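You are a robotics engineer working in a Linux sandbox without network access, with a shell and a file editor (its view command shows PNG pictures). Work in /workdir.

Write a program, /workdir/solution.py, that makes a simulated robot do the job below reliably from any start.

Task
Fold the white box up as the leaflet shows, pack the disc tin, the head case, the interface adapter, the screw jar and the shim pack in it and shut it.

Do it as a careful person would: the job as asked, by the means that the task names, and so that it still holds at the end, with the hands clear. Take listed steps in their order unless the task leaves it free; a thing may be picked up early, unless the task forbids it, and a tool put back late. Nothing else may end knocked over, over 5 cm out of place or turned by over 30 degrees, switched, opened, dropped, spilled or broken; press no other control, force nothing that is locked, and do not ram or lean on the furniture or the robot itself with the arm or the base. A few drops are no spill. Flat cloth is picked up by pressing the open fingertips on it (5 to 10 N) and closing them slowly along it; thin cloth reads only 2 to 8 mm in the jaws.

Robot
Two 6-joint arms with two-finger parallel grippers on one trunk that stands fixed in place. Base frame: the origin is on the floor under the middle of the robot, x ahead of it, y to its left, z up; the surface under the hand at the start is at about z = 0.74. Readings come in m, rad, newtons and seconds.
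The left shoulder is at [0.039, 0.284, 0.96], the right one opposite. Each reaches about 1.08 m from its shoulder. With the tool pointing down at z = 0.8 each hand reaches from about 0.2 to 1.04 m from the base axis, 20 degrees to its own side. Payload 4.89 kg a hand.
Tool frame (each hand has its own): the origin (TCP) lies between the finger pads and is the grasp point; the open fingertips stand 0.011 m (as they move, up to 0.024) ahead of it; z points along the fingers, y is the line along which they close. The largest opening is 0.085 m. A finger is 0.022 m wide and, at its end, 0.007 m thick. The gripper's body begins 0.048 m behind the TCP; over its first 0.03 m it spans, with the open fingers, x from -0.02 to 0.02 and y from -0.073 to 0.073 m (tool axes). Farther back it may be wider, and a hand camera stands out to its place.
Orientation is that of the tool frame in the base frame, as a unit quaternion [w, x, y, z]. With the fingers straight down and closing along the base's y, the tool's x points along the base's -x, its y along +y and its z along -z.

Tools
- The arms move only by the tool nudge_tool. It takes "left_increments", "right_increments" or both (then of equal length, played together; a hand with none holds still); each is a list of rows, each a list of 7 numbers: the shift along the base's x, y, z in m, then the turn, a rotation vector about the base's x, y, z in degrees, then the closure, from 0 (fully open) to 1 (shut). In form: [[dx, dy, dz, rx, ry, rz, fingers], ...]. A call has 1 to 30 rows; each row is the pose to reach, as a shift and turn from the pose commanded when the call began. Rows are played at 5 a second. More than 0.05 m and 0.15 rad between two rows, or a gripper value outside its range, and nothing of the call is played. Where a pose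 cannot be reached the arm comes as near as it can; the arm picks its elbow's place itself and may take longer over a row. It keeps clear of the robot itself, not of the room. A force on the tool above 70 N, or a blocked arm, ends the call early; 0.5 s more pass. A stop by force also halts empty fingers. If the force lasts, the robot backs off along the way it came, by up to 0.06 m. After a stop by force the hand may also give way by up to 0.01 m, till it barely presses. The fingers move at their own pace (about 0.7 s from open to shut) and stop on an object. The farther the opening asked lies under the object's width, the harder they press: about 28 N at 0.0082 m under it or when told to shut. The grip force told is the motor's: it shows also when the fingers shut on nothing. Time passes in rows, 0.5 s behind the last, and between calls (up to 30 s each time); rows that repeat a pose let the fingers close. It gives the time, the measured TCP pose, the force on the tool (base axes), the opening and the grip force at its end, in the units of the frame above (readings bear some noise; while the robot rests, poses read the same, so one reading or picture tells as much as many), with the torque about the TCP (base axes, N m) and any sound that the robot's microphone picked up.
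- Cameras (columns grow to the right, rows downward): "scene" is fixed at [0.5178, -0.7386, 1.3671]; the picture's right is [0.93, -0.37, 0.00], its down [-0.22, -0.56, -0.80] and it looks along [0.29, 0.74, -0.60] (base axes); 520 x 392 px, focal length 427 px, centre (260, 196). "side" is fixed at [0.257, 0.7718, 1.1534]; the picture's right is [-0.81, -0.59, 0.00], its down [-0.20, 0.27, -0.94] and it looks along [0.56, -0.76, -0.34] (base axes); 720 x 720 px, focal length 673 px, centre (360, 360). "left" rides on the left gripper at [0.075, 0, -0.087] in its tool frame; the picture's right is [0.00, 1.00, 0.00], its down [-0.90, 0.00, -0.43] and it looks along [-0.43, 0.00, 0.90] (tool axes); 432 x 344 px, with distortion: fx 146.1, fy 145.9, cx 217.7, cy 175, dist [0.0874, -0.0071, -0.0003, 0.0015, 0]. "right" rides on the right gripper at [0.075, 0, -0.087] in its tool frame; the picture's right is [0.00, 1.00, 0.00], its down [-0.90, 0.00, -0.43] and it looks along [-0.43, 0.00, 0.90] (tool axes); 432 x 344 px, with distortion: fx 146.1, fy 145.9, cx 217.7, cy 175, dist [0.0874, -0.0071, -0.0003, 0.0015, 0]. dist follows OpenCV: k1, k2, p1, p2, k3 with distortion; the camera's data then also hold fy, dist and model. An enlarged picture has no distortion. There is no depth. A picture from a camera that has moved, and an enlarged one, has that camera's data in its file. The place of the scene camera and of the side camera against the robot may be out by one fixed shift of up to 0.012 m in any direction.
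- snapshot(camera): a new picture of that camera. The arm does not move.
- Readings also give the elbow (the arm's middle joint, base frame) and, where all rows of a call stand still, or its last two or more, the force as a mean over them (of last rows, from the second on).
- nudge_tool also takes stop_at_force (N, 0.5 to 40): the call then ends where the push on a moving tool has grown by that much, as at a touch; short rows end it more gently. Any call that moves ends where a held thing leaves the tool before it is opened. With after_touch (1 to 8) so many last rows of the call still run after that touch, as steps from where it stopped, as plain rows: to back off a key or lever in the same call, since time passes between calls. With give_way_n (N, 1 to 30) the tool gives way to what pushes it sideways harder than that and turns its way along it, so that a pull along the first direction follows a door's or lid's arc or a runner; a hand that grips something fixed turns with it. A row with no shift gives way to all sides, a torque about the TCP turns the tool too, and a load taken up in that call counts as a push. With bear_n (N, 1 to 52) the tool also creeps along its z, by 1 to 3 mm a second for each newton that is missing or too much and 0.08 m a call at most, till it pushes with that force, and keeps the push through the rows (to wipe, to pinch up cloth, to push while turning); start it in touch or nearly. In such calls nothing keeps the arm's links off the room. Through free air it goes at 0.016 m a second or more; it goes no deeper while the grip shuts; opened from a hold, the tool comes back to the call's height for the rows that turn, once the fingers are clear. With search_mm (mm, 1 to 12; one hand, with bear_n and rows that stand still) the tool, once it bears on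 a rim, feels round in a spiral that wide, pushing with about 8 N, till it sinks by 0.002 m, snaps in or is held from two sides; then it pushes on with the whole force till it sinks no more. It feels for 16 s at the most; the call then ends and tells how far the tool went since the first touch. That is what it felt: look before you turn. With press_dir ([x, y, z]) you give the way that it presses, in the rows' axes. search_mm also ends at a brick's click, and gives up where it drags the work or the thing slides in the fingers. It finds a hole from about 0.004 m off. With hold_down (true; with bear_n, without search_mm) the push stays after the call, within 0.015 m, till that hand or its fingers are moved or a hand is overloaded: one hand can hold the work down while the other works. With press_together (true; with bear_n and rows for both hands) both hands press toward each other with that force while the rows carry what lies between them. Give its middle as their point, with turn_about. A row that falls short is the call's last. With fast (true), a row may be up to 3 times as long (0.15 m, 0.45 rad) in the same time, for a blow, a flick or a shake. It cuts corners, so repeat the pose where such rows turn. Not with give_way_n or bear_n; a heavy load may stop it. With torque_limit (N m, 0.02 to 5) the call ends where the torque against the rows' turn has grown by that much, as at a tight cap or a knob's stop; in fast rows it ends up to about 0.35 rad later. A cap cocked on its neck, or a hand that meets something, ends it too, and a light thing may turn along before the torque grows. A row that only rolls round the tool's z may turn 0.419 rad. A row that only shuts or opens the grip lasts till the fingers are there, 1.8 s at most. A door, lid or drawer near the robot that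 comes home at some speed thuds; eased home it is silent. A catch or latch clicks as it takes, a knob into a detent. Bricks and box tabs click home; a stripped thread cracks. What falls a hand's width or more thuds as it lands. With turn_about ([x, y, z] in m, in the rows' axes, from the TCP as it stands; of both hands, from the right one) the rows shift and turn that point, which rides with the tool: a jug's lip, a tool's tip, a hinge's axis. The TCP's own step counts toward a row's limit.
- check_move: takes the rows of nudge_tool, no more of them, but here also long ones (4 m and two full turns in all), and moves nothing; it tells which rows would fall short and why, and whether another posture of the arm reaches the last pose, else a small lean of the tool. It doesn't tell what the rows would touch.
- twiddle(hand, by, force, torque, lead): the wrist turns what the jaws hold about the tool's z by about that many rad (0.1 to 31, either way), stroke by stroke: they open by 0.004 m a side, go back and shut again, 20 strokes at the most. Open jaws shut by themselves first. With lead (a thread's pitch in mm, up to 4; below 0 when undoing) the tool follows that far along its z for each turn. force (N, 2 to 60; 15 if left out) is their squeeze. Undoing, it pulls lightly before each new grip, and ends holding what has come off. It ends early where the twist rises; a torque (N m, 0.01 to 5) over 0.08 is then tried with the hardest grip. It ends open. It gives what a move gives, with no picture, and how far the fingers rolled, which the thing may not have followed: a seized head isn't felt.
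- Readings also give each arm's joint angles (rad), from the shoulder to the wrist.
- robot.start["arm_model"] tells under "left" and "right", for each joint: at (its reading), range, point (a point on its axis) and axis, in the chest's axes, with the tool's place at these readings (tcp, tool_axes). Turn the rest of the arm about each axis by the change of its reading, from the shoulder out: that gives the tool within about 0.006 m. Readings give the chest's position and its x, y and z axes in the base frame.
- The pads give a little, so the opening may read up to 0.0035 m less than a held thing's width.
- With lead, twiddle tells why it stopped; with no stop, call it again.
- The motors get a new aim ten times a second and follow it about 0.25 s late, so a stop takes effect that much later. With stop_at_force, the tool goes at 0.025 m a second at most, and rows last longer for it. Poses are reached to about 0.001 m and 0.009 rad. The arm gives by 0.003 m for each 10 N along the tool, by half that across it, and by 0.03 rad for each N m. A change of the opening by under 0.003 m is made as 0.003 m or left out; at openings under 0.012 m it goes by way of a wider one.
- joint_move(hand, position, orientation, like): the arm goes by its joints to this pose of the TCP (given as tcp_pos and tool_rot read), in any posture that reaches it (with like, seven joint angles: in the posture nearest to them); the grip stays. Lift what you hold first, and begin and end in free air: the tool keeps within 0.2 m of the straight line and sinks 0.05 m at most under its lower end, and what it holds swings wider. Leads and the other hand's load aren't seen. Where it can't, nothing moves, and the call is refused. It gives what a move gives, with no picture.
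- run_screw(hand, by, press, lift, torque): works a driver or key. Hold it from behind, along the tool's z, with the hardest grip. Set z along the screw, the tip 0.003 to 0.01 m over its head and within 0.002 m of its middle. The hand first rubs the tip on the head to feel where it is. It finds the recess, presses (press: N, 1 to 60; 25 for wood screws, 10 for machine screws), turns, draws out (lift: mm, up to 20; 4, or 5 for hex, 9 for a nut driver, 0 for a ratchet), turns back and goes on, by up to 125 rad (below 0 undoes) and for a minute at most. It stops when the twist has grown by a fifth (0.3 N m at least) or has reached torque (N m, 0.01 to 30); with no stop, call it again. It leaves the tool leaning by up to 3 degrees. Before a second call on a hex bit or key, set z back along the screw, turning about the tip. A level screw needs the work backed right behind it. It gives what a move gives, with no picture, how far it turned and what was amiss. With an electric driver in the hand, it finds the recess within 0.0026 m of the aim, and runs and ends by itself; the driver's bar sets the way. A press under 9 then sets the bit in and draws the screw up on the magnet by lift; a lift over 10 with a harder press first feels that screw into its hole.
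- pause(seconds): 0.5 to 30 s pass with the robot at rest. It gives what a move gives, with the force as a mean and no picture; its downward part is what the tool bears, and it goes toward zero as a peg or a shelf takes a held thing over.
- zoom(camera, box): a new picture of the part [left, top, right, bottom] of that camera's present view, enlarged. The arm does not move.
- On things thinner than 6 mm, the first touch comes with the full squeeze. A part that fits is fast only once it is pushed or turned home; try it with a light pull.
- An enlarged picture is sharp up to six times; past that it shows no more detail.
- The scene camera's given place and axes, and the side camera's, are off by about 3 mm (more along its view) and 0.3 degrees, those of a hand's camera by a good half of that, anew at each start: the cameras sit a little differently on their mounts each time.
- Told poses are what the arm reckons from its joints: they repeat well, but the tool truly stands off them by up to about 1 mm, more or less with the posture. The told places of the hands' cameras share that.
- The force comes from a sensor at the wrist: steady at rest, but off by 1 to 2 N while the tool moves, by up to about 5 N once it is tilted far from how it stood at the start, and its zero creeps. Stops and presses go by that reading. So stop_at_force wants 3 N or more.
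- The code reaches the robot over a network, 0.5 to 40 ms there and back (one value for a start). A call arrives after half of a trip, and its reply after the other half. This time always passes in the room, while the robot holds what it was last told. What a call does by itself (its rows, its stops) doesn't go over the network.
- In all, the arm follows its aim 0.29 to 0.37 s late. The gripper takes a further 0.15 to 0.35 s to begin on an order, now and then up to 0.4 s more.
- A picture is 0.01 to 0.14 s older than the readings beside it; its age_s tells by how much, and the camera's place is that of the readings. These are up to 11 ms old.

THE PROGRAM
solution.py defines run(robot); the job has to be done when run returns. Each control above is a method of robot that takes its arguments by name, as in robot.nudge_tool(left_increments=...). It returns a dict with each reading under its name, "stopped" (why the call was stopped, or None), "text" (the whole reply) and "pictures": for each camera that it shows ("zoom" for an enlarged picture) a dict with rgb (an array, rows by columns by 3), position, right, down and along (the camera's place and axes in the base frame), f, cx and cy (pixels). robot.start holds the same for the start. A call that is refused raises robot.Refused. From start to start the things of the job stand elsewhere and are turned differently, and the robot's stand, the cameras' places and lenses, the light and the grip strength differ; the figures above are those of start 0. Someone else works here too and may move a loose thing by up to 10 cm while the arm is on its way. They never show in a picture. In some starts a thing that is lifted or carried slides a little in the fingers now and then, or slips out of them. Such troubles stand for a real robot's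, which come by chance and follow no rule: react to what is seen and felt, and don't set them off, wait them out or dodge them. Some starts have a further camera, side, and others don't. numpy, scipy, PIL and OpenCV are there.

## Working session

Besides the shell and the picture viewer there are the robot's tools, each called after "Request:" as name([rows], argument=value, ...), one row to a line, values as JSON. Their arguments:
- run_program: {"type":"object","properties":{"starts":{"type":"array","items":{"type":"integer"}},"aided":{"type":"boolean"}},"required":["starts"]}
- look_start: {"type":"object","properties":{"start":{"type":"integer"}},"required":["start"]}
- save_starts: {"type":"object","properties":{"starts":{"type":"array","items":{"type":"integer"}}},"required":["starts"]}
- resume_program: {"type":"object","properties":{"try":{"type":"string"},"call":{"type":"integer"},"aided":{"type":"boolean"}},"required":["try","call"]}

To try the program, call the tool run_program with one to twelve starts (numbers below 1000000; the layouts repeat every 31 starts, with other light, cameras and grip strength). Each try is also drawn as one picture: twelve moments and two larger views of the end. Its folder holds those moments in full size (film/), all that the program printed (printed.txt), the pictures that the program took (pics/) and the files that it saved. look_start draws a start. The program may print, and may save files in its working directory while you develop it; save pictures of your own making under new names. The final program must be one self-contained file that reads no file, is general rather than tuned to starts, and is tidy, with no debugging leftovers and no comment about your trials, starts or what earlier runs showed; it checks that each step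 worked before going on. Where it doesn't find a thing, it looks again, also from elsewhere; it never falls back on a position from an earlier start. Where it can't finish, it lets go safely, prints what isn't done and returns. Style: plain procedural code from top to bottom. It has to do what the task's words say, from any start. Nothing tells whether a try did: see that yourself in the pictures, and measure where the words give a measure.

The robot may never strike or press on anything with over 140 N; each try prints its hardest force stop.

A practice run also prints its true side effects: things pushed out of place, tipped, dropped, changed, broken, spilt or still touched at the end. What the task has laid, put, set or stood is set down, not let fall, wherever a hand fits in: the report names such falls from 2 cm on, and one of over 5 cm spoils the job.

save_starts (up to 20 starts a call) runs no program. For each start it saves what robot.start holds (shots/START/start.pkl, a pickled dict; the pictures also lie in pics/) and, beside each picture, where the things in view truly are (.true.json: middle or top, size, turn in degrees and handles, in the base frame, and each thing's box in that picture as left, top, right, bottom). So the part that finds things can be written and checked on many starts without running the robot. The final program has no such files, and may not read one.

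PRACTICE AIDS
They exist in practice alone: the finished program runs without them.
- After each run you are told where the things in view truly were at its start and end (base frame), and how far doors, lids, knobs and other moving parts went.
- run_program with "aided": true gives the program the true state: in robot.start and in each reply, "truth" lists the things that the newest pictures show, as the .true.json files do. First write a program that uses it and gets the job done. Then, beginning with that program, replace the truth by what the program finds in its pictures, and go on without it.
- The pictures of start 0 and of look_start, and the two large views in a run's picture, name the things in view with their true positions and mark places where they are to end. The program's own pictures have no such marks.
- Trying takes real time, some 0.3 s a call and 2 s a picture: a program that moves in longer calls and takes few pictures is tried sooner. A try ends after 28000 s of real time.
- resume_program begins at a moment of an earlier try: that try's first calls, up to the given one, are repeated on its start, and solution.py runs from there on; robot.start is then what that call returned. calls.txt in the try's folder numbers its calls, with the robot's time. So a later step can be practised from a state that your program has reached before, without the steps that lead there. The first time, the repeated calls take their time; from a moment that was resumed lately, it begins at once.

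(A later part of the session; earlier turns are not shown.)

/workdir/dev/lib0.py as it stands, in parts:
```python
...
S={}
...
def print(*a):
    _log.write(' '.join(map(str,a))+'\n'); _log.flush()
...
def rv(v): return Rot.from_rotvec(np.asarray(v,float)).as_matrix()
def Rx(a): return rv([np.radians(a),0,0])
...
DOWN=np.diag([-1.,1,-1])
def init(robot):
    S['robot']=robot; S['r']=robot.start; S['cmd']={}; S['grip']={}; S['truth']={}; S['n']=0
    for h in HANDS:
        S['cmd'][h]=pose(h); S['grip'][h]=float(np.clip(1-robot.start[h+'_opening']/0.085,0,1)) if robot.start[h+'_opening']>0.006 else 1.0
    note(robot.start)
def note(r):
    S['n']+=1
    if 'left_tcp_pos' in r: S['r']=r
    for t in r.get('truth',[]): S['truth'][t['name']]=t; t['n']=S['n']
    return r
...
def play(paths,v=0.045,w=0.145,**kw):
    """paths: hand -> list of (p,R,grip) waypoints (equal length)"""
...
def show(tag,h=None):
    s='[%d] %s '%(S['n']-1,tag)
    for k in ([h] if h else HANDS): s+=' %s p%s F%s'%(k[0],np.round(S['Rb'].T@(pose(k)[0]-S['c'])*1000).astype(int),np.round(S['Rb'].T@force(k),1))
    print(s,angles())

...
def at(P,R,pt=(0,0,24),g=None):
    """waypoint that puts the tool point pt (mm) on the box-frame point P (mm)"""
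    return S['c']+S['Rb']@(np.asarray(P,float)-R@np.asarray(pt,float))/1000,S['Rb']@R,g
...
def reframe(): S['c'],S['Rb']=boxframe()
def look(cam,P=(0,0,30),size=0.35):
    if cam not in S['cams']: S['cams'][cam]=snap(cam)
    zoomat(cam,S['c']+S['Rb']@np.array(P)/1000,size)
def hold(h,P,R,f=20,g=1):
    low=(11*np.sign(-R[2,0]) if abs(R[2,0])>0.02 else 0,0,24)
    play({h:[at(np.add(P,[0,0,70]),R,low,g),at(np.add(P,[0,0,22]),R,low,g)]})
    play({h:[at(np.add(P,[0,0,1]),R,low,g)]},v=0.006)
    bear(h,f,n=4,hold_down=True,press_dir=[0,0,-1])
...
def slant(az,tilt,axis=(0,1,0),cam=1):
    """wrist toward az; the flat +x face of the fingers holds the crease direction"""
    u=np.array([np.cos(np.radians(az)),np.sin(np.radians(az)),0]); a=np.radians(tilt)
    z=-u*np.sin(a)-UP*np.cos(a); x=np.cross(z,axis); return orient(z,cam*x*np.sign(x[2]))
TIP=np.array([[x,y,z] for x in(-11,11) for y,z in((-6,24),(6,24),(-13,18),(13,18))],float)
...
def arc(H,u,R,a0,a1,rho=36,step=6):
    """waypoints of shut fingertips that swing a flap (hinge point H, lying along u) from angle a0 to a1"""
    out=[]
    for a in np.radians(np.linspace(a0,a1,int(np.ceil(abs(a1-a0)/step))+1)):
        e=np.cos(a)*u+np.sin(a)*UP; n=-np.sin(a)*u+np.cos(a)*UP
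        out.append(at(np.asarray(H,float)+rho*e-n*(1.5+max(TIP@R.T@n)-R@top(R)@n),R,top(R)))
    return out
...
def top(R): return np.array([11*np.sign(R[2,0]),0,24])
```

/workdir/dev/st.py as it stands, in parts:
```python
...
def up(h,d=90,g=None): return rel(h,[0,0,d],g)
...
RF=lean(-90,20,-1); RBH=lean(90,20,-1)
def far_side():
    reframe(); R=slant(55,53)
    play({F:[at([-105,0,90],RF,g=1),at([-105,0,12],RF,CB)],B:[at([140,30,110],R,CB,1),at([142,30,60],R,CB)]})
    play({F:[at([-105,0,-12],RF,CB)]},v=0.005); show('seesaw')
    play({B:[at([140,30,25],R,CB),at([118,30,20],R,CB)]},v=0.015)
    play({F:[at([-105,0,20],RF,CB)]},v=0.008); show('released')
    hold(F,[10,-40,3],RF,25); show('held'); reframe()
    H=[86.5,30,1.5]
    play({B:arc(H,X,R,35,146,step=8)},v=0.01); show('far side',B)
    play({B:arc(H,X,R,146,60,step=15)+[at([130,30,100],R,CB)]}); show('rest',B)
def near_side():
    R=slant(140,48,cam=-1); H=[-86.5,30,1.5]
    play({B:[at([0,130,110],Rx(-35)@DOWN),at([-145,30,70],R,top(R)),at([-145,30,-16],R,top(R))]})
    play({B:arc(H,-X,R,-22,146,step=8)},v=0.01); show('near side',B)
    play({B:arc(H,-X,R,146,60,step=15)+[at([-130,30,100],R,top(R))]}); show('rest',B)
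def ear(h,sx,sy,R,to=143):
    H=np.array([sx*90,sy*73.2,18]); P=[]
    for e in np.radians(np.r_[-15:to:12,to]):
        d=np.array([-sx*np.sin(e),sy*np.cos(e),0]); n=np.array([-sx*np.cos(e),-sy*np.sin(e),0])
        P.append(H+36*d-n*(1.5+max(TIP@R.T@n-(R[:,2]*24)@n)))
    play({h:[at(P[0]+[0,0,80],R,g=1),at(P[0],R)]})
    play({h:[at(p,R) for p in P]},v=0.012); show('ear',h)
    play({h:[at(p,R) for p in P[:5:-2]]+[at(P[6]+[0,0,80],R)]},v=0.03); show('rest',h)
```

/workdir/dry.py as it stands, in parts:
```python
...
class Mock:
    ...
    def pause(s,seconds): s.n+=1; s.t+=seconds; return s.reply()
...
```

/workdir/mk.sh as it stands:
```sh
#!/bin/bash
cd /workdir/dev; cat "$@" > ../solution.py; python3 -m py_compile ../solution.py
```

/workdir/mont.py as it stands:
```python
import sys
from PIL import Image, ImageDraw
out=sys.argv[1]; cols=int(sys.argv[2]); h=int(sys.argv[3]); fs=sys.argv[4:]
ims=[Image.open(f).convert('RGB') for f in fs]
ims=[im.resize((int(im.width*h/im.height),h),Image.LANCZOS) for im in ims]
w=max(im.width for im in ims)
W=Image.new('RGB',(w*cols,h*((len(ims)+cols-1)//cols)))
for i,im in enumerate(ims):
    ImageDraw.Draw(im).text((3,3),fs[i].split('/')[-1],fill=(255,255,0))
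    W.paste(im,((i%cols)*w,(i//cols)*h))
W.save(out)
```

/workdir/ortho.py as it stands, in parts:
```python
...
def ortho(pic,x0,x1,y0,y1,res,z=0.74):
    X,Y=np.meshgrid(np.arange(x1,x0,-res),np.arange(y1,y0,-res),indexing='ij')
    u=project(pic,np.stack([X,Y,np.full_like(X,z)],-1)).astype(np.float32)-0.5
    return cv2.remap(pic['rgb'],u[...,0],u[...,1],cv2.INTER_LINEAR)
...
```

```bash
cd /workdir; cat runs/017_start1/log.txt; python3 mont.py m.png 2 520 runs/017_start1/pics/*_zoom.png; tail -3 runs/017_start1/calls.txt
```

```text
[4] clamped  l p[  0 318  12] F[-0.5  7.4  4.4] r p[   0 -183   13] F[ 0.6 -1.7  4. ] ([0.648, 0.049, 0.742], -1.0, 0) 
[5] carried  l p[ -1 313  11] F[1.1 5.7 0.4] r p[   0 -181   12] F[0.2 2.6 9.9] ([0.639, -0.006, 0.741], 0.0, 0) 
[6] free  l p[  0 320 101] F[0.  0.1 0.4] r p[  -1 -194   97] F[0.3 0.4 0.1] ([0.639, -0.006, 0.742], 0.0, 0) 
[12] seesaw  l p[162  46  68] F[ 1.  -2.4  3.3] r p[-105    2   15] F[ 1.5 -0.4  2.4] ([0.635, -0.006, 0.76], 0.0, 19) 
[14] released  l p[138  45  28] F[ 0.7 -2.   3.6] r p[-105    1   46] F[ 0.9 -0.3  0.2] ([0.636, -0.006, 0.752], 1.0, 10) 
[17] held  l p[138  45  27] F[ 2.6 -1.8  3.7] r p[ 11 -38  28] F[-2.1 -0.7 22.8] ([0.635, -0.005, 0.741], 1.0, 0) RiSi 32
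[18] far side  l p[82 46 38] F[ 7.1 -2.2  6.3] ([0.635, -0.005, 0.741], 1.0, 0) RiSi 136
[19] rest  l p[147  45 105] F[-0.1 -1.8  3.6] ([0.635, -0.005, 0.741], 2.0, 0) RiSi 70
[21] near side  l p[-84  41  38] F[-6.7 -0.2  3.3] ([0.636, -0.005, 0.741], 1.0, 0) LeSi 135, RiSi 70
[22] rest  l p[-150   42  106] F[-0.9 -1.8  0.1] ([0.636, -0.005, 0.741], 1.0, 0) LeSi 69, RiSi 70
  # 25 ['stops so far: 1, the hardest at 70 N', 'stopped in row 13 (left hand): the force on the tool passed its limit at 70 N (the readings are from after the stop); the commanded pose is now the measured one']
  # 26 ['stops so far: 1, the hardest at 70 N']
[26] ear  l p[-53  57  41] F[-2.3  2.8  3.6] ([0.656, -0.02, 0.741], -5.0, 0) LeSi 132, RiSi 69
  # 27 ['stops so far: 1, the hardest at 70 N']
[27] rest  l p[-70 107 122] F[-0.2 -0.1 -0.4] ([0.659, -0.019, 0.741], -6.0, 0) LeSi 74, RiSi 69
  # 28 ['stops so far: 1, the hardest at 70 N']
  # 29 ['stops so far: 1, the hardest at 70 N']
[29] ear  l p[54 56 41] F[-0.1  0.3  0.4] ([0.659, -0.019, 0.741], -6.0, 0) LeSi 74, RiSi 69
  # 30 ['stops so far: 1, the hardest at 70 N']
[30] rest  l p[ 69 107 122] F[-0.2 -0.4 -0.1] ([0.659, -0.019, 0.741], -6.0, 0) LeSi 74, RiSi 69
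38 73.1 s nudge_tool
39 75.3 s nudge_tool
40 75.3 s zoom
```

View /workdir/m.png

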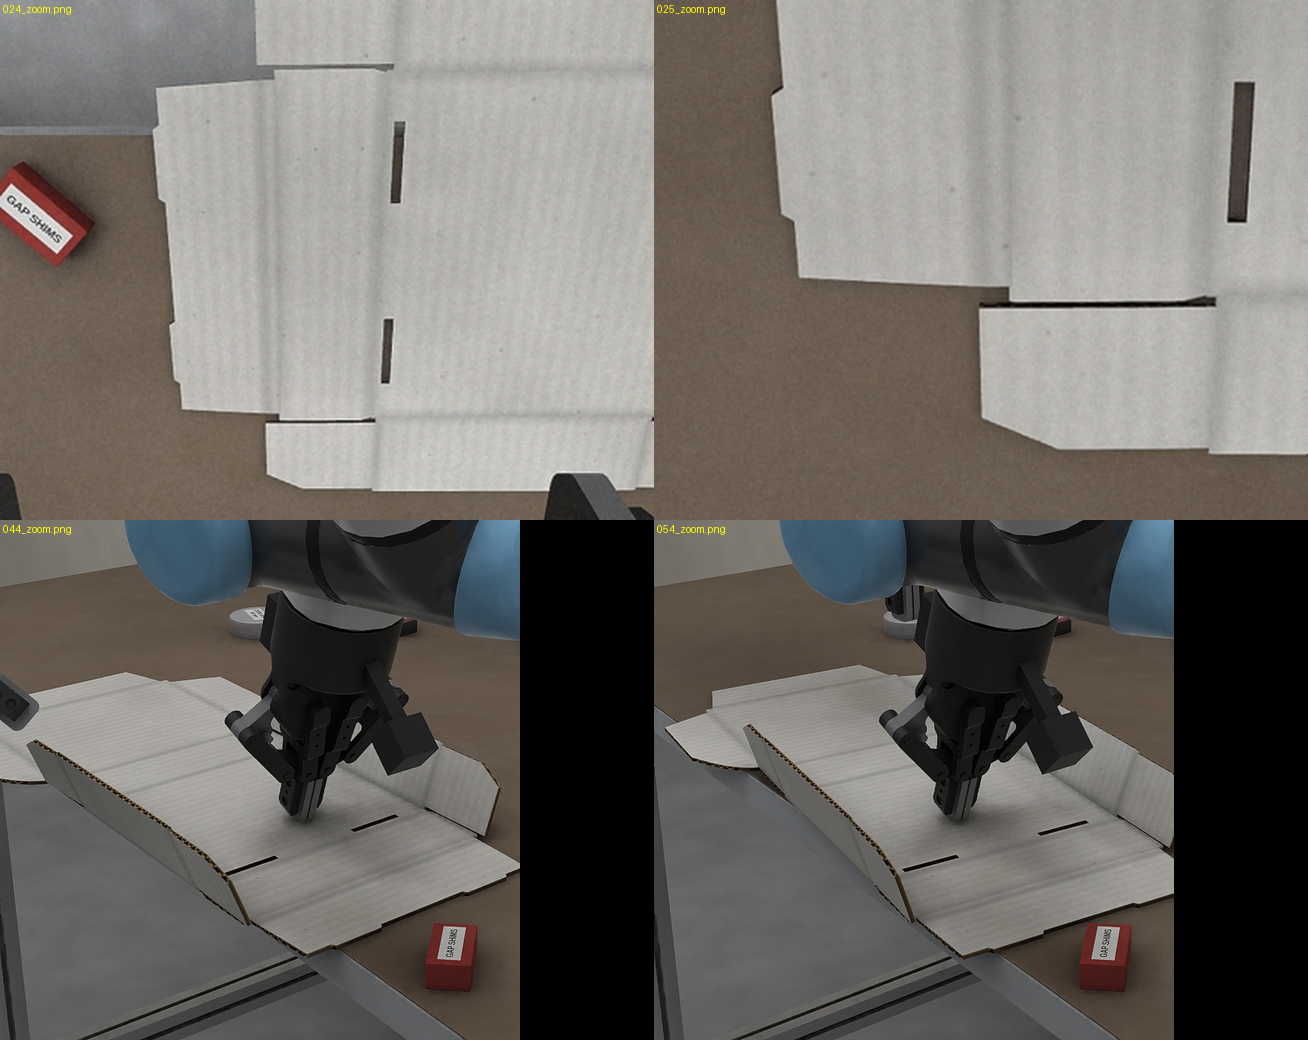

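```bash
cd /workdir; cat > /tmp/t.py <<'EOF'
import sys,json; sys.path.insert(0,'/workdir')
import numpy as np, cv2
from ortho import *
from PIL import Image
def load(p):
    d=json.load(open(p+'.json')); d={k:np.array(v) if isinstance(v,list) else v for k,v in d.items()}; d['rgb']=np.array(Image.open(p+'.png').convert('RGB')); return d
p=load('/workdir/runs/017_start1/pics/024_zoom')
c=(0.639,-0.006); res=0.00025
x0,x1,y0,y1=-0.145,0.145,-0.19,-0.05
im=ortho(p,c[0]+x0,c[0]+x1,c[1]+y0,c[1]+y1,res,0.743).copy()
im=np.ascontiguousarray(np.rot90(im,-1))  # x right, y up
for x in range(-140,141,10):
    u=int(round((x/1000-x0)/res)); cv2.line(im,(u,0),(u,12),(255,0,0),1); 
    if x%20==0: cv2.putText(im,str(x),(u-12,26),0,0.4,(255,0,0))
for y in range(-190,-49,10):
    v=int(round((y1-y/1000)/res)); cv2.line(im,(0,v),(12,v),(255,0,0),1); cv2.putText(im,str(y),(14,v+4),0,0.4,(255,0,0))
Image.fromarray(im).save('/workdir/m.png')
g=im.astype(float).mean(2)
def edges(prof,o,s):
    d=np.gradient(cv2.GaussianBlur(prof[None],(0,0),1.5)[0]); i=[k for k in range(40,len(d)-2) if abs(d[k])>2.5 and abs(d[k])>=abs(d[k-1]) and abs(d[k])>abs(d[k+1])]
    return [(round(o+s*k*res*1000,1),'+' if d[k]>0 else '-') for k in i]
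for y in(-60,-69.5,-100,-128,-135,-170,-177.5): print('y',y,edges(g[int((y1-y/1000)/res)],x0*1000,1))
for x in(0,48,-48,110,131): print('x',x,edges(g[:,int((x/1000-x0)/res)],y1*1000,-1))
EOF
python3 /tmp/t.py
```

```text
y -60 [(-134.8, '-'), (-114.8, '+'), (134.2, '-')]
y -69.5 [(-134.8, '-'), (-114.8, '+'), (-66.2, '-'), (-63.5, '-'), (-60.2, '-'), (-59.0, '+'), (-29.2, '+'), (27.8, '+'), (29.0, '-'), (64.0, '-'), (65.8, '+'), (67.8, '-'), (134.2, '-')]
y -100 [(-134.2, '-'), (-133.5, '+'), (-132.8, '-'), (-114.8, '+'), (-89.8, '-'), (-88.0, '+'), (86.8, '+'), (88.0, '-'), (90.0, '+'), (131.0, '+'), (132.5, '-')]
y -128 [(-114.8, '+'), (-89.5, '-'), (-83.5, '+'), (84.2, '-'), (88.0, '-'), (90.0, '+'), (92.0, '-'), (125.2, '-')]
y -135 [(-114.8, '+'), (-112.0, '-'), (-102.8, '-'), (-83.0, '+'), (83.8, '-')]
y -170 [(-134.8, '+'), (-134.2, '-'), (-133.5, '+'), (-132.8, '-'), (-114.8, '+'), (-80.5, '+'), (82.2, '-')]
y -177.5 [(-114.8, '+'), (-80.0, '+'), (2.0, '+'), (4.2, '-'), (14.5, '-'), (31.0, '+'), (65.8, '-'), (72.5, '-'), (81.5, '-')]
x 0 [(-178.0, '-')]
x 48 [(-67.5, '-'), (-72.5, '+'), (-74.0, '-'), (-179.0, '+'), (-180.5, '-')]
x -48 [(-68.5, '-'), (-73.2, '+'), (-181.5, '-')]
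x 110 [(-132.8, '-')]
x 131 [(-116.5, '-')]
```

View /workdir/m.png

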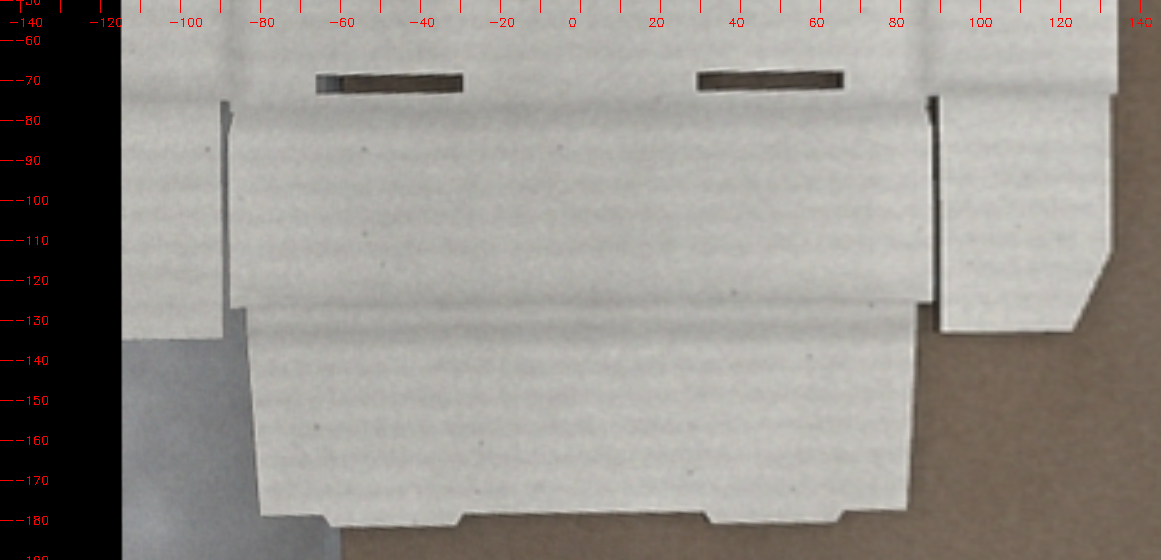

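```bash
cd /workdir
python3 - <<'EOF'
s=open('dev/st.py').read()
s=s[:s.index("def ear(")]
s+='''def mix(R0,R1,t): return rv(Rot.from_matrix(R1@R0.T).as_rotvec()*np.clip(t,0,1))@R0
def tipat(P,R,n): return at(np.asarray(P)-n*(max(TIP@R.T@n)-24*R[:,2]@n),R,g=1)
def ang(n): return S['truth'].get('white box '+n,{}).get('now',90)
def ear(h,sx,sy,to=143,side=76):
    R0=slant(sy*(90-45*sx),35,cam=sx); sg=np.radians(side)
    s=np.array([sx*np.cos(sg),0,np.sin(sg)]); m=np.array([-sx*np.sin(sg),0,np.cos(sg)])
    def way(e,dz=0):
        a=np.radians(e); d=sy*Y*np.cos(a)+m*np.sin(a); n=-sy*Y*np.sin(a)+m*np.cos(a)
        return tipat(np.array([sx*86.5,sy*73.2,1.5+dz])+10*s+40*d-1.5*n,mix(R0,DOWN,(e-20)/70),n)
    play({h:[way(-35,75),way(-35)]})
    play({h:[way(e) for e in np.r_[-20:50:10]]},v=0.008); show('ear 40',h)
    play({h:[way(e) for e in np.r_[52:to:12,to]]},v=0.012); show('ear',h)
    play({h:[way(e) for e in(120,100,80)]+[way(70,70)]},v=0.03); show('rest',h)
def swap(h,P):
    k=B if h==F else F
    hold(h,P,RF if h==F else RBH,25)
    play({k:[up(k,80)]}); show('swapped')
def front_up():
    R=slant(-150,52,cam=-1); H=np.array([-72,-76.7,1.5])
    def way(a,x): a=np.radians(a); return at([x,-76.7-75*np.cos(a),1.5+75*np.sin(a)],R,top(R))
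    play({F:[at([-105,-150,80],R,top(R)),at([-105,-150,-22],R,top(R)),at([-72,-150,-20],R,top(R))]},v=0.03); show('below',F)
    play({F:[way(a,-72) for a in(-10,-3,4,11,18)]+[way(a,-62) for a in(25,32,40,48,56,64,72,80)]},v=0.012); show('front up',F)
    look('side')
    play({F:[way(a,-62) for a in(60,40,20)]+[at([-62,-200,30],R,top(R))]}); show('rest',F)
def grip_g(w): return 1-w/85
def roll_over(w=52):
    o=w/2+6.5; tip=(0,o,24-13*(w/85)**2); g=grip_g(w); P=[]
    for a in(15,30,45,60,75,88):
        t=np.radians(a); R=Rx(max(0,50-a*0.6))@DOWN
        P.append(at([0,-76.7-84*np.cos(t)-4,1.5+84*np.sin(t)],R,tip,g))
    play({F:[at([0,-200,30],Rx(41)@DOWN,tip,g),P[0]]}); show('behind',F)
    play({F:P},v=0.012); show('up',F)
    for a in(0,15,30,45,60,75,90):
        t=np.radians(a); play({F:[at([0,-78+36*np.sin(t),54+32*np.cos(t)],DOWN,tip,g)]},v=0.008); show('roll %d'%a,F)
    look('side')
    for z in(44,34,24):
        play({F:[at([0,-73.3+o,z],DOWN,tip,g)]},v=0.005); show('down %d'%z,F)
    look('side')
    for ww in(40,28,18,6):
        play({F:[at([0,-73.3,20],DOWN,(0,0,22),grip_g(ww))]*2},v=0.005); show('pinch %d %.1f %s'%(ww,S['r'][F+'_opening']*1000,S['r'][F+'_grip_force']),F)
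'''
open('dev/st.py','w').write(s)
EOF
cat > dev/e15.py <<'EOF'
def run(robot):
    init(robot); S['cams']={}; reframe()
    ear(B,-1,1)
    if ang('left back ear')<50: return look('side')
    ear(B,1,1); look('side')
    swap(B,[10,25,3]); reframe()
    ear(F,1,-1); ear(F,-1,-1); look('side')
    front_up(); roll_over(); look('side')
    play({F:[up(F,0,0.5)]*2+[up(F,80)]}); show('end'); look('side')
EOF
./mk.sh lib0.py st.py e15.py;  python3 dry.py 0.6355 0 0
```

```text
call 5 rows 7 {'l table': 3}
call 6 rows 10 {'l table': 4}
call 15 rows 10 {'r table': 3}
call 16 rows 10 {'r table': 4}
call 17 rows 11 {'hands': 1}
call 28 rows 8 {'r table': -11}
call 29 rows 15 {'r table': -11}
call 35 rows 2 {'hands': 10}
call 36 rows 2 {'hands': 6}
call 38 rows 3 {'hands': 2}
call 39 rows 2 {'hands': 1}
call 40 rows 2 {'hands': 9}
call 47 rows 4 {'hands': 8}
calls 48 time 70
```

```bash
cd /workdir; python3 - <<'EOF'
s=open('dev/st.py').read()
s=s.replace("def tipat(P,R,n): return at(np.asarray(P)-n*(max(TIP@R.T@n)-24*R[:,2]@n),R,g=1)","""def tipat(P,R,n):
    P=np.asarray(P)-n*(max(TIP@R.T@n)-24*R[:,2]@n)
    P[2]=max(P[2],5+24*R[2,2]-min(TIP@R[2]))
    return at(P,R,g=1)""")
s=s.replace("(25,32,40,48,56,64,72,80)","(25,32,40,48,56,64,72,80,88)")
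s=s.replace("""    for a in(15,30,45,60,75,88):
        t=np.radians(a); R=Rx(max(0,50-a*0.6))@DOWN""","""    for a in(23,35,48,62,75,88):
        t=np.radians(a); R=Rx(min(25,max(0,50-a*0.6)))@DOWN""").replace("at([0,-200,30],Rx(41)@DOWN,tip,g),P[0]]","at([0,-200,60],Rx(25)@DOWN,tip,g),at([0,-190,34],Rx(25)@DOWN,tip,g),P[0]]")
open('dev/st.py','w').write(s)
EOF
sed -i 's/swap(B,\[10,25,3\])/swap(B,[0,48,3])/' dev/e15.py
./mk.sh lib0.py st.py e15.py;  python3 dry.py 0.6355 0 0
```

```text
calls 48 time 70
```

Request:
resume_program(try="017_start1", call=31, aided=true)

```text
start 1: the program ran to its end; ended at 140 s after 48 calls; force stops 0; side effects: kit box is still touched; picture: runs/018_start1/film.png
truly, at the start (base frame, m): white box middle [0.762, -0.059, 0.741], turned -4.0 degrees; disc tin middle [0.851, 0.344, 0.748], turned -104.0 degrees; white box inside top [0.762, -0.057, 0.743], turned -4.0 degrees; head case middle [0.949, 0.269, 0.749], turned 97.0 degrees; interface adapter middle [0.648, -0.348, 0.748], turned -95.0 degrees; screw jar middle [0.916, -0.324, 0.75], turned 75.0 degrees; shim pack middle [0.614, -0.242, 0.748], turned 46.0 degrees; white box inner wall middle [0.752, -0.214, 0.741], turned to 0.0 degrees (shut 90.0, open 0.0); white box wall top middle [0.754, -0.187, 0.741], turned to -0.0 degrees (shut 90.0, open 0.0); white box front wall middle [0.755, -0.16, 0.741], turned to -0.0 degrees (shut 90.0, open 0.0); white box left front ear middle [0.645, -0.154, 0.741], turned to -0.0 degrees (shut 90.0, open 0.0); white box right front ear middle [0.866, -0.169, 0.741], turned to -0.0 degrees (shut 90.0, open 0.0); white box left lid wing middle [0.676, 0.146, 0.741], turned to 0.0 degrees (shut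 90.0, open 0.0); white box left back ear middle [0.659, 0.048, 0.741], turned to 0.0 degrees (shut 90.0, open 0.0); white box left side middle [0.652, -0.052, 0.741], turned to 0.0 degrees (shut 90.0, open 0.0); white box lid middle [0.775, 0.137, 0.741], turned to 0.0 degrees (shut 90.0, open 0.0)
truly, at the end (base frame, m): white box middle [0.639, -0.006, 0.741], turned 2.0 degrees; disc tin middle [0.851, 0.344, 0.748], turned -104.0 degrees; white box inside top [0.639, -0.004, 0.743], turned 2.0 degrees; head case middle [0.949, 0.269, 0.749], turned 97.0 degrees; interface adapter middle [0.648, -0.348, 0.748], turned -95.0 degrees; screw jar middle [0.916, -0.324, 0.75], turned 75.0 degrees; shim pack middle [0.623, -0.245, 0.748], turned 55.0 degrees; white box inner wall middle [0.643, -0.098, 0.812], turned to 1.5 degrees (shut 90.0, open 0.0); white box back wall middle [0.635, 0.095, 0.742], turned to 0.3 degrees (shut 90.0, open 0.0); white box wall top middle [0.643, -0.106, 0.786], turned to 47.0 degrees (shut 90.0, open 0.0); white box right back ear middle [0.711, 0.08, 0.774], turned to 68.4 degrees (shut 90.0, open 0.0); white box left back ear middle [0.56, 0.075, 0.774], turned to 67.2 degrees (shut 90.0, open 0.0); white box front wall middle [0.643, -0.095, 0.762], turned to 59.2 degrees (shut 90.0, open 0.0); white box left front ear middle [0.571, -0.085, 0.776], turned to 84.6 degrees (shut 90.0, open 0.0); white box right side middle [0.737, -0.002, 0.763], turned to 62.8 degrees (shut 90.0, open 0.0); white box left side middle [0.542, -0.01, 0.763], turned to 62.7 degrees (shut 90.0, open 0.0)
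truly, parts that move: white box inner wall turns from 90 (shut) to 0 (open) degrees: 0 at the start, -0.1 to 12.9 on the way, 1.5 at the end; white box wall top turns from 90 (shut) to 0 (open) degrees: -0 at the start, -0.1 to 77.9 on the way, 47 at the end; white box front wall turns from 90 (shut) to 0 (open) degrees: -0 at the start, -0 to 106.5 on the way, 59.2 at the end; white box left front ear turns from 90 (shut) to 0 (open) degrees: -0 at the start, -1.3 to 145.2 on the way, 84.6 at the end; white box right front ear turns from 90 (shut) to 0 (open) degrees: -0 at the start, -1.7 to 145.2 on the way, 145.2 at the end; white box left lid wing turns from 90 (shut) to 0 (open) degrees: 0 at the start, 0 to 0 on the way, 0 at the end; white box left back ear turns from 90 (shut) to 0 (open) degrees: 0 at the start, -1.3 to 135.1 on the way, 67.2 at the end; white box left side turns from 90 (shut) to 0 (open) degrees: 0 at the start, 0 to 135.2 on the way, 62.7 at the end
```

```bash
cd /workdir; cat runs/018_start1/log.txt; python3 mont.py m.png 4 340 runs/018_start1/pics/*_zoom.png; tail -1 runs/018_start1/calls.txt
```

```text
[2] ear 40  l p[-83 122  36] F[-1.4 -0.3  0.1] ([0.636, -0.005, 0.741], 1.0, 0) LeBaEa 38, LeSi 69, RiSi 70
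[3] ear  l p[-52  51  44] F[0.2 0.7 0.1] ([0.636, -0.005, 0.741], 1.0, 0) LeBaEa 135, LeSi 70, RiSi 70
[4] rest  l p[-62 106 112] F[-0.3  0.1 -0.4] ([0.636, -0.005, 0.741], 1.0, 0) LeBaEa 67, LeSi 67, RiSi 70
[6] ear 40  l p[ 83 122  36] F[ 1.2 -0.5  1.7] ([0.636, -0.005, 0.741], 1.0, 0) LeBaEa 67?, LeSi 67, RiBaEa 35, RiSi 69
[7] ear  l p[52 51 45] F[-0.7  0.2  0.3] ([0.636, -0.005, 0.741], 1.0, 0) LeBaEa 67?, LeSi 67, RiBaEa 137, RiSi 69
[8] rest  l p[ 61 106 113] F[ 0.6 -0.5  0.6] ([0.636, -0.005, 0.741], 2.0, 0) LeBaEa 67?, LeSi 67, RiBaEa 68, RiSi 66
[14] swapped  l p[ 0 46 29] F[-8.5 -0.1 25.5] r p[ 13 -39  97] F[ 1.4 -0.9  0.5] ([0.636, -0.006, 0.741], 1.0, 0) LeBaEa 67, LeSi 67, RiBaEa 68, RiSi 66
[16] ear 40  r p[  83 -122   36] F[ 2.4 -2.5  1. ] ([0.636, -0.006, 0.741], 1.0, 0) LeBaEa 67, LeSi 67, RiBaEa 68, RiFrEa 37, RiSi 69
[17] ear  r p[ 53 -51  45] F[-0.4 -1.   0.8] ([0.636, -0.006, 0.741], 1.0, 0) LeBaEa 67, LeSi 67, RiBaEa 68, RiFrEa 135, RiSi 70
[18] rest  r p[  61 -106  113] F[ 0.9 -0.4  1.1] ([0.636, -0.006, 0.741], 1.0, 0) LeBaEa 67, LeSi 67, RiBaEa 68, RiFrEa 68, RiSi 68
[20] ear 40  r p[ -83 -121   36] F[ 0.7 -0.4 -0.8] ([0.637, -0.006, 0.741], 1.0, 0) LeBaEa 67, LeFrEa 36, LeSi 69, RiBaEa 68, RiFrEa 68?, RiSi 68
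[21] ear  r p[-52 -52  45] F[ 1.2 -0.7 -0.1] ([0.637, -0.006, 0.741], 1.0, 0) LeBaEa 67, LeFrEa 136, LeSi 70, RiBaEa 68, RiFrEa 68?, RiSi 68
[22] rest  r p[ -61 -106  112] F[ 0.8  0.5 -0.2] ([0.637, -0.006, 0.741], 1.0, 0) LeBaEa 67, LeFrEa 68, LeSi 67, RiBaEa 68, RiFrEa 68?, RiSi 68
[24] below  r p[ -96 -159  -13] F[ 2.1 -0.5 -0.4] ([0.637, -0.006, 0.741], 1.0, 0) LeBaEa 67, LeFrEa 68, LeSi 67, RiBaEa 68, RiFrEa 68?, RiSi 68
[25] front up  r p[-86 -89  83] F[ 1.4 -2.9 -1. ] ([0.639, -0.006, 0.741], 2.0, 0) FrWa 93, InWa 3, LeBaEa 67, LeFrEa 97, LeSi 63, RiBaEa 68, RiFrEa 68?, RiSi 63, WaTo 4
[27] rest  r p[ -86 -208   36] F[1.8 0.3 0.7] ([0.639, -0.006, 0.741], 2.0, 0) FrWa 44, LeBaEa 67, LeFrEa 68, LeSi 63, RiBaEa 68, RiFrEa 68?, RiSi 63
[28] behind  r p[   1 -196   40] F[ 4.4 -2.   6.3] ([0.639, -0.006, 0.741], 2.0, 0) FrWa 44, LeBaEa 67, LeFrEa 68, LeSi 63, RiBaEa 68, RiFrEa 68?, RiSi 63
[29] up  r p[  -1 -116  103] F[-0.  -1.2  0. ] ([0.639, -0.006, 0.741], 2.0, 0) FrWa 87, InWa 3, LeBaEa 67, LeFrEa 88, LeSi 62, RiBaEa 68, RiFrEa 68?, RiSi 62, WaTo 4
[30] roll 0  r p[   0 -110  105] F[-0.3 -1.8 -0.3] ([0.639, -0.006, 0.741], 2.0, 0) FrWa 90, InWa 4, LeBaEa 67, LeFrEa 92, LeSi 62, RiBaEa 68, RiFrEa 68?, RiSi 62, WaTo 5
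[31] roll 15  r p[   0 -102  104] F[ 0.9 -1.9 -0.2] ([0.639, -0.006, 0.741], 2.0, 0) FrWa 94, InWa 6, LeBaEa 67, LeFrEa 99, LeSi 62?, RiBaEa 68, RiFrEa 99, RiSi 62, WaTo 6
[32] roll 30  r p[  0 -92 102] F[-0.5 -2.4  1.9] ([0.639, -0.006, 0.741], 2.0, 0) FrWa 98, InWa 7, LeBaEa 67, LeFrEa 107, LeSi 62?, RiBaEa 68, RiFrEa 107, RiSi 62, WaTo 9
[33] roll 45  r p[  0 -85  97] F[-0.  -2.7  3.3] ([0.639, -0.006, 0.741], 2.0, 0) FrWa 100, InWa 11, LeBaEa 67, LeFrEa 112, LeSi 62?, RiBaEa 68, RiFrEa 112, RiSi 62, WaTo 14
[34] roll 60  r p[  1 -79  90] F[-0.1 -1.5  4.6] ([0.639, -0.006, 0.741], 2.0, 0) FrWa 102, InWa 13, LeBaEa 67, LeFrEa 118, LeSi 62?, RiBaEa 68, RiFrEa 118, RiSi 61, WaTo 20
[35] roll 75  r p[  0 -76  82] F[ 0.9 -1.2  7.1] ([0.639, -0.006, 0.741], 2.0, 0) FrWa 104, InWa 13, LeBaEa 67, LeFrEa 124, LeSi 62?, RiBaEa 68, RiFrEa 124, RiSi 60, WaTo 26
[36] roll 90  r p[  0 -75  73] F[ 0.5 -0.8  7.7] ([0.639, -0.006, 0.741], 2.0, 0) FrWa 106, InWa 10, LeBaEa 67, LeFrEa 132, LeSi 62?, RiBaEa 68, RiFrEa 132, RiSi 59, WaTo 29
[38] down 44  r p[  0 -72  64] F[ 0.2  2.6 10.4] ([0.639, -0.006, 0.741], 2.0, 0) FrWa 106, InWa 11, LeBaEa 67, LeFrEa 128, LeSi 62?, RiBaEa 68, RiFrEa 128, RiSi 58, WaTo 29
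[39] down 34  r p[  0 -74  53] F[3.2 1.3 8.9] ([0.639, -0.006, 0.741], 2.0, 0) FrWa 93, InWa 12, LeBaEa 67, LeFrEa 129, LeSi 62?, RiBaEa 68, RiFrEa 129, RiSi 58, WaTo 59
[40] down 24  r p[  0 -72  45] F[ 2.2  3.9 11.1] ([0.639, -0.006, 0.741], 2.0, 0) FrWa 92, InWa 12, LeBaEa 67, LeFrEa 140, LeSi 62?, RiBaEa 68, RiFrEa 140, RiSi 61, WaTo 69
[42] pinch 40 60.7 4.7  r p[  0 -73  41] F[ 3.   3.6 10.6] ([0.639, -0.006, 0.741], 2.0, 0) FrWa 89, InWa 11, LeBaEa 67, LeFrEa 145, LeSi 62?, RiBaEa 68, RiFrEa 145, RiSi 63, WaTo 75
[43] pinch 28 60.7 4.0  r p[  0 -73  41] F[ 3.2  3.4 10.3] ([0.639, -0.006, 0.741], 2.0, 0) FrWa 89, InWa 11, LeBaEa 67, LeFrEa 145, LeSi 62?, RiBaEa 68, RiFrEa 145, RiSi 63, WaTo 76
[44] pinch 18 60.3 2.8  r p[  0 -74  41] F[2.6 2.5 9.5] ([0.639, -0.006, 0.741], 2.0, 0) FrWa 88, InWa 10, LeBaEa 67, LeFrEa 145, LeSi 62?, RiBaEa 68, RiFrEa 145, RiSi 63, WaTo 78
[45] pinch 6 59.9 2.7  r p[  0 -74  41] F[1.8 1.1 7.9] ([0.639, -0.006, 0.741], 2.0, 0) FrWa 88, InWa 10, LeBaEa 67, LeFrEa 145, LeSi 62?, RiBaEa 68, RiFrEa 145, RiSi 63, WaTo 78
[47] end  l p[ 3 46 29] F[-1.5 -0.1 23.9] r p[ -2 -74 118] F[0.7 0.4 0. ] ([0.639, -0.006, 0.741], 2.0, 0) FrWa 59, LeBaEa 67, LeFrEa 85, LeSi 63, RiBaEa 68, RiFrEa 145?, RiSi 63, WaTo 47
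79 140.1 s zoom
```

View /workdir/m.png

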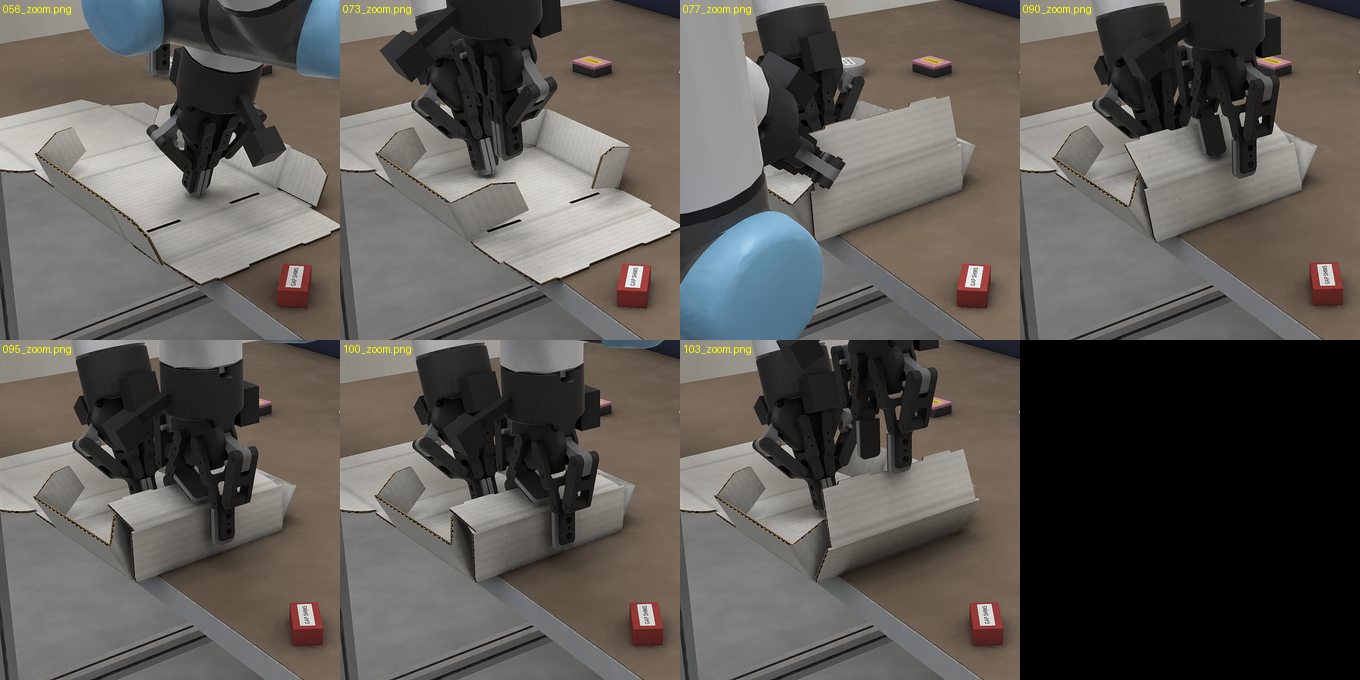

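```bash
cd /workdir
python3 - <<'EOF'
s=open('dev/st.py').read()
s=s.replace("def far_side():","def wait(t): note(S['robot'].pause(seconds=t))\ndef far_side(t=10):").replace("def near_side():","def near_side(t=10):")
s=s.replace("arc(H,X,R,35,146,step=8)},v=0.01); show('far side',B)","arc(H,X,R,35,152,step=8)},v=0.01); wait(t); show('far side',B)")
s=s.replace("arc(H,-X,R,-22,146,step=8)},v=0.01); show('near side',B)","arc(H,-X,R,-22,152,step=8)},v=0.01); wait(t); show('near side',B)")
s=s.replace("def ear(h,sx,sy,to=143,side=76):","def ear(h,sx,sy,to=152,side=82,t=0):").replace("v=0.012); show('ear',h)","v=0.012); t and wait(t); show('ear',h)")
s=s.replace("""    play({h:[way(e) for e in np.r_[-20:50:10]]},v=0.008); show('ear 40',h)
    play({h:[way(e) for e in np.r_[52:to:12,to]]}""","""    play({h:[way(e) for e in np.r_[-20:50:10,52:to:12,to]]}""")
s=s[:s.index("def front_up():")]
s+='''def grip_g(w): return 1-w/85
def front_up():
    R0=slant(-150,52,cam=-1); R1=Rx(15)@DOWN
    def way(a):
        t=np.radians(a); k=np.clip((a-20)/65,0,1); R=mix(R0,R1,k); P=np.array([-72*(1-k),-76.7-78*np.cos(t),1.5+78*np.sin(t)]); n=np.array([0,np.sin(t),np.cos(t)])
        return at(P,R,top(R)) if a<20 else tipat(P-1.5*n,R,n)
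    play({F:[at([-105,-150,80],R0,top(R0)),at([-105,-150,-22],R0,top(R0)),at([-72,-150,-20],R0,top(R0))]},v=0.03)
    play({F:[way(a) for a in(-10,-3,4,11,18,30,38,46,54,62,70,78,86)]},v=0.012); show('front up',F)
    for a in(15,30,45,60,75,90,105,120,135,150):
        t=np.radians(a); n=np.array([0,np.cos(t),-np.sin(t)]); T=np.array([0,-76.7+6.8*min(1,np.sin(min(t,1.57))),49.5])
        play({F:[tipat(T+35*np.array([0,np.sin(t),np.cos(t)])-1.5*n,mix(R1,DOWN,a/90),n)]},v=0.008); show('roll %d'%a,F)
    look('side')
'''
open('dev/st.py','w').write(s)
EOF
cat > dev/e16.py <<'EOF'
def run(robot):
    init(robot); S['cams']={}; reframe()
    far_side(10); near_side(25)
    ear(B,-1,1); ear(B,1,1)
    swap(B,[0,48,3]); reframe()
    ear(F,1,-1,t=3); ear(F,-1,-1,t=3); look('side')
    front_up(); wait(4)
    play({F:[up(F,70)]}); show('end'); look('side')
EOF
./mk.sh lib0.py st.py e16.py;  python3 dry.py 0.6355 0 0; sed -n 17,20p runs/017_start1/calls.txt
```

```text
call 8 rows 16 {'l table': 9}
call 41 rows 2 {'hands': 6}
call 42 rows 2 {'hands': 1}
call 43 rows 1 {'hands': 1}
call 44 rows 1 {'hands': 1}
call 45 rows 1 {'hands': 4}
call 49 rows 2 {'hands': 6}
calls 50 time 131
17 26.8 s snapshot
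18 26.8 s zoom
19 26.8 s zoom
20 30.6 s nudge_tool
```

```bash
cd /workdir; sed -i 's/P=np.array(\[-72\*(1-k),/P=np.array([-72+42*k,/; s/T=np.array(\[0,-76.7+6.8/T=np.array([-30,-76.7+6.8/; s/mix(R1,DOWN,a\/90)/mix(R1,Rx(5)@DOWN,a\/90)/' dev/st.py; sed -i 's/swap(B,\[0,48,3\])/swap(B,[20,48,3])/' dev/e16.py; ./mk.sh lib0.py st.py e16.py;  python3 dry.py 0.6355 0 0
```

```text
call 8 rows 16 {'l table': 9}
calls 50 time 131
```

Request:
resume_program(try="017_start1", call=19, aided=true)

```text
start 1: the program ran to its end; ended at 167 s after 50 calls; force stops 2, the hardest at 83 N; side effects: kit box is still touched; picture: runs/019_start1/film.png
truly, at the start (base frame, m): white box middle [0.762, -0.059, 0.741], turned -4.0 degrees; disc tin middle [0.851, 0.344, 0.748], turned -104.0 degrees; white box inside top [0.762, -0.057, 0.743], turned -4.0 degrees; head case middle [0.949, 0.269, 0.749], turned 97.0 degrees; interface adapter middle [0.648, -0.348, 0.748], turned -95.0 degrees; screw jar middle [0.916, -0.324, 0.75], turned 75.0 degrees; shim pack middle [0.614, -0.242, 0.748], turned 46.0 degrees; white box inner wall middle [0.752, -0.214, 0.741], turned to 0.0 degrees (shut 90.0, open 0.0); white box wall top middle [0.754, -0.187, 0.741], turned to -0.0 degrees (shut 90.0, open 0.0); white box front wall middle [0.755, -0.16, 0.741], turned to -0.0 degrees (shut 90.0, open 0.0); white box left front ear middle [0.645, -0.154, 0.741], turned to -0.0 degrees (shut 90.0, open 0.0); white box right front ear middle [0.866, -0.169, 0.741], turned to -0.0 degrees (shut 90.0, open 0.0); white box left lid wing middle [0.676, 0.146, 0.741], turned to 0.0 degrees (shut 90.0, open 0.0); white box left back ear middle [0.659, 0.048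, 0.741], turned to 0.0 degrees (shut 90.0, open 0.0); white box left side middle [0.652, -0.052, 0.741], turned to 0.0 degrees (shut 90.0, open 0.0); white box lid middle [0.775, 0.137, 0.741], turned to 0.0 degrees (shut 90.0, open 0.0)
truly, at the end (base frame, m): white box middle [0.647, -0.009, 0.741], turned 8.0 degrees; disc tin middle [0.851, 0.344, 0.748], turned -104.0 degrees; white box inside top [0.647, -0.007, 0.743], turned 8.0 degrees; head case middle [0.949, 0.269, 0.749], turned 97.0 degrees; interface adapter middle [0.648, -0.348, 0.748], turned -95.0 degrees; screw jar middle [0.916, -0.324, 0.75], turned 75.0 degrees; shim pack middle [0.614, -0.242, 0.748], turned 46.0 degrees; white box right back ear middle [0.701, 0.08, 0.769], turned to 73.5 degrees (shut 90.0, open 0.0); white box back wall middle [0.634, 0.091, 0.742], turned to 0.2 degrees (shut 90.0, open 0.0); white box right side middle [0.737, 0.003, 0.765], turned to 80.4 degrees (shut 90.0, open 0.0); white box left back ear middle [0.572, 0.062, 0.769], turned to 74.8 degrees (shut 90.0, open 0.0); white box inner wall middle [0.661, -0.109, 0.81], turned to 24.8 degrees (shut 90.0, open 0.0); white box left side middle [0.557, -0.021, 0.765], turned to 80.3 degrees (shut 90.0, open 0.0); white box left front ear middle [0.596, -0.093, 0.77], turned to 83.6 degrees (shut 90.0, open 0.0); white box right front ear middle [0.719, -0.077, 0.77], turned to 83.3 degrees (shut 90.0, open 0.0); white box wall top middle [0.661, -0.113, 0.784], turned to 23.8 degrees (shut 90.0, open 0.0)
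truly, parts that move: white box inner wall turns from 90 (shut) to 0 (open) degrees: 0 at the start, -0.1 to 54.1 on the way, 24.8 at the end; white box wall top turns from 90 (shut) to 0 (open) degrees: -0 at the start, -0.1 to 52.6 on the way, 23.8 at the end; white box front wall turns from 90 (shut) to 0 (open) degrees: -0 at the start, -0 to 96.5 on the way, 54.3 at the end; white box left front ear turns from 90 (shut) to 0 (open) degrees: -0 at the start, -6.7 to 147.4 on the way, 83.6 at the end; white box right front ear turns from 90 (shut) to 0 (open) degrees: -0 at the start, -7.2 to 146.7 on the way, 83.3 at the end; white box left lid wing turns from 90 (shut) to 0 (open) degrees: 0 at the start, 0 to 0 on the way, 0 at the end; white box left back ear turns from 90 (shut) to 0 (open) degrees: 0 at the start, -6.6 to 148.8 on the way, 74.8 at the end; white box left side turns from 90 (shut) to 0 (open) degrees: 0 at the start, 0 to 137.7 on the way, 80.3 at the end
```

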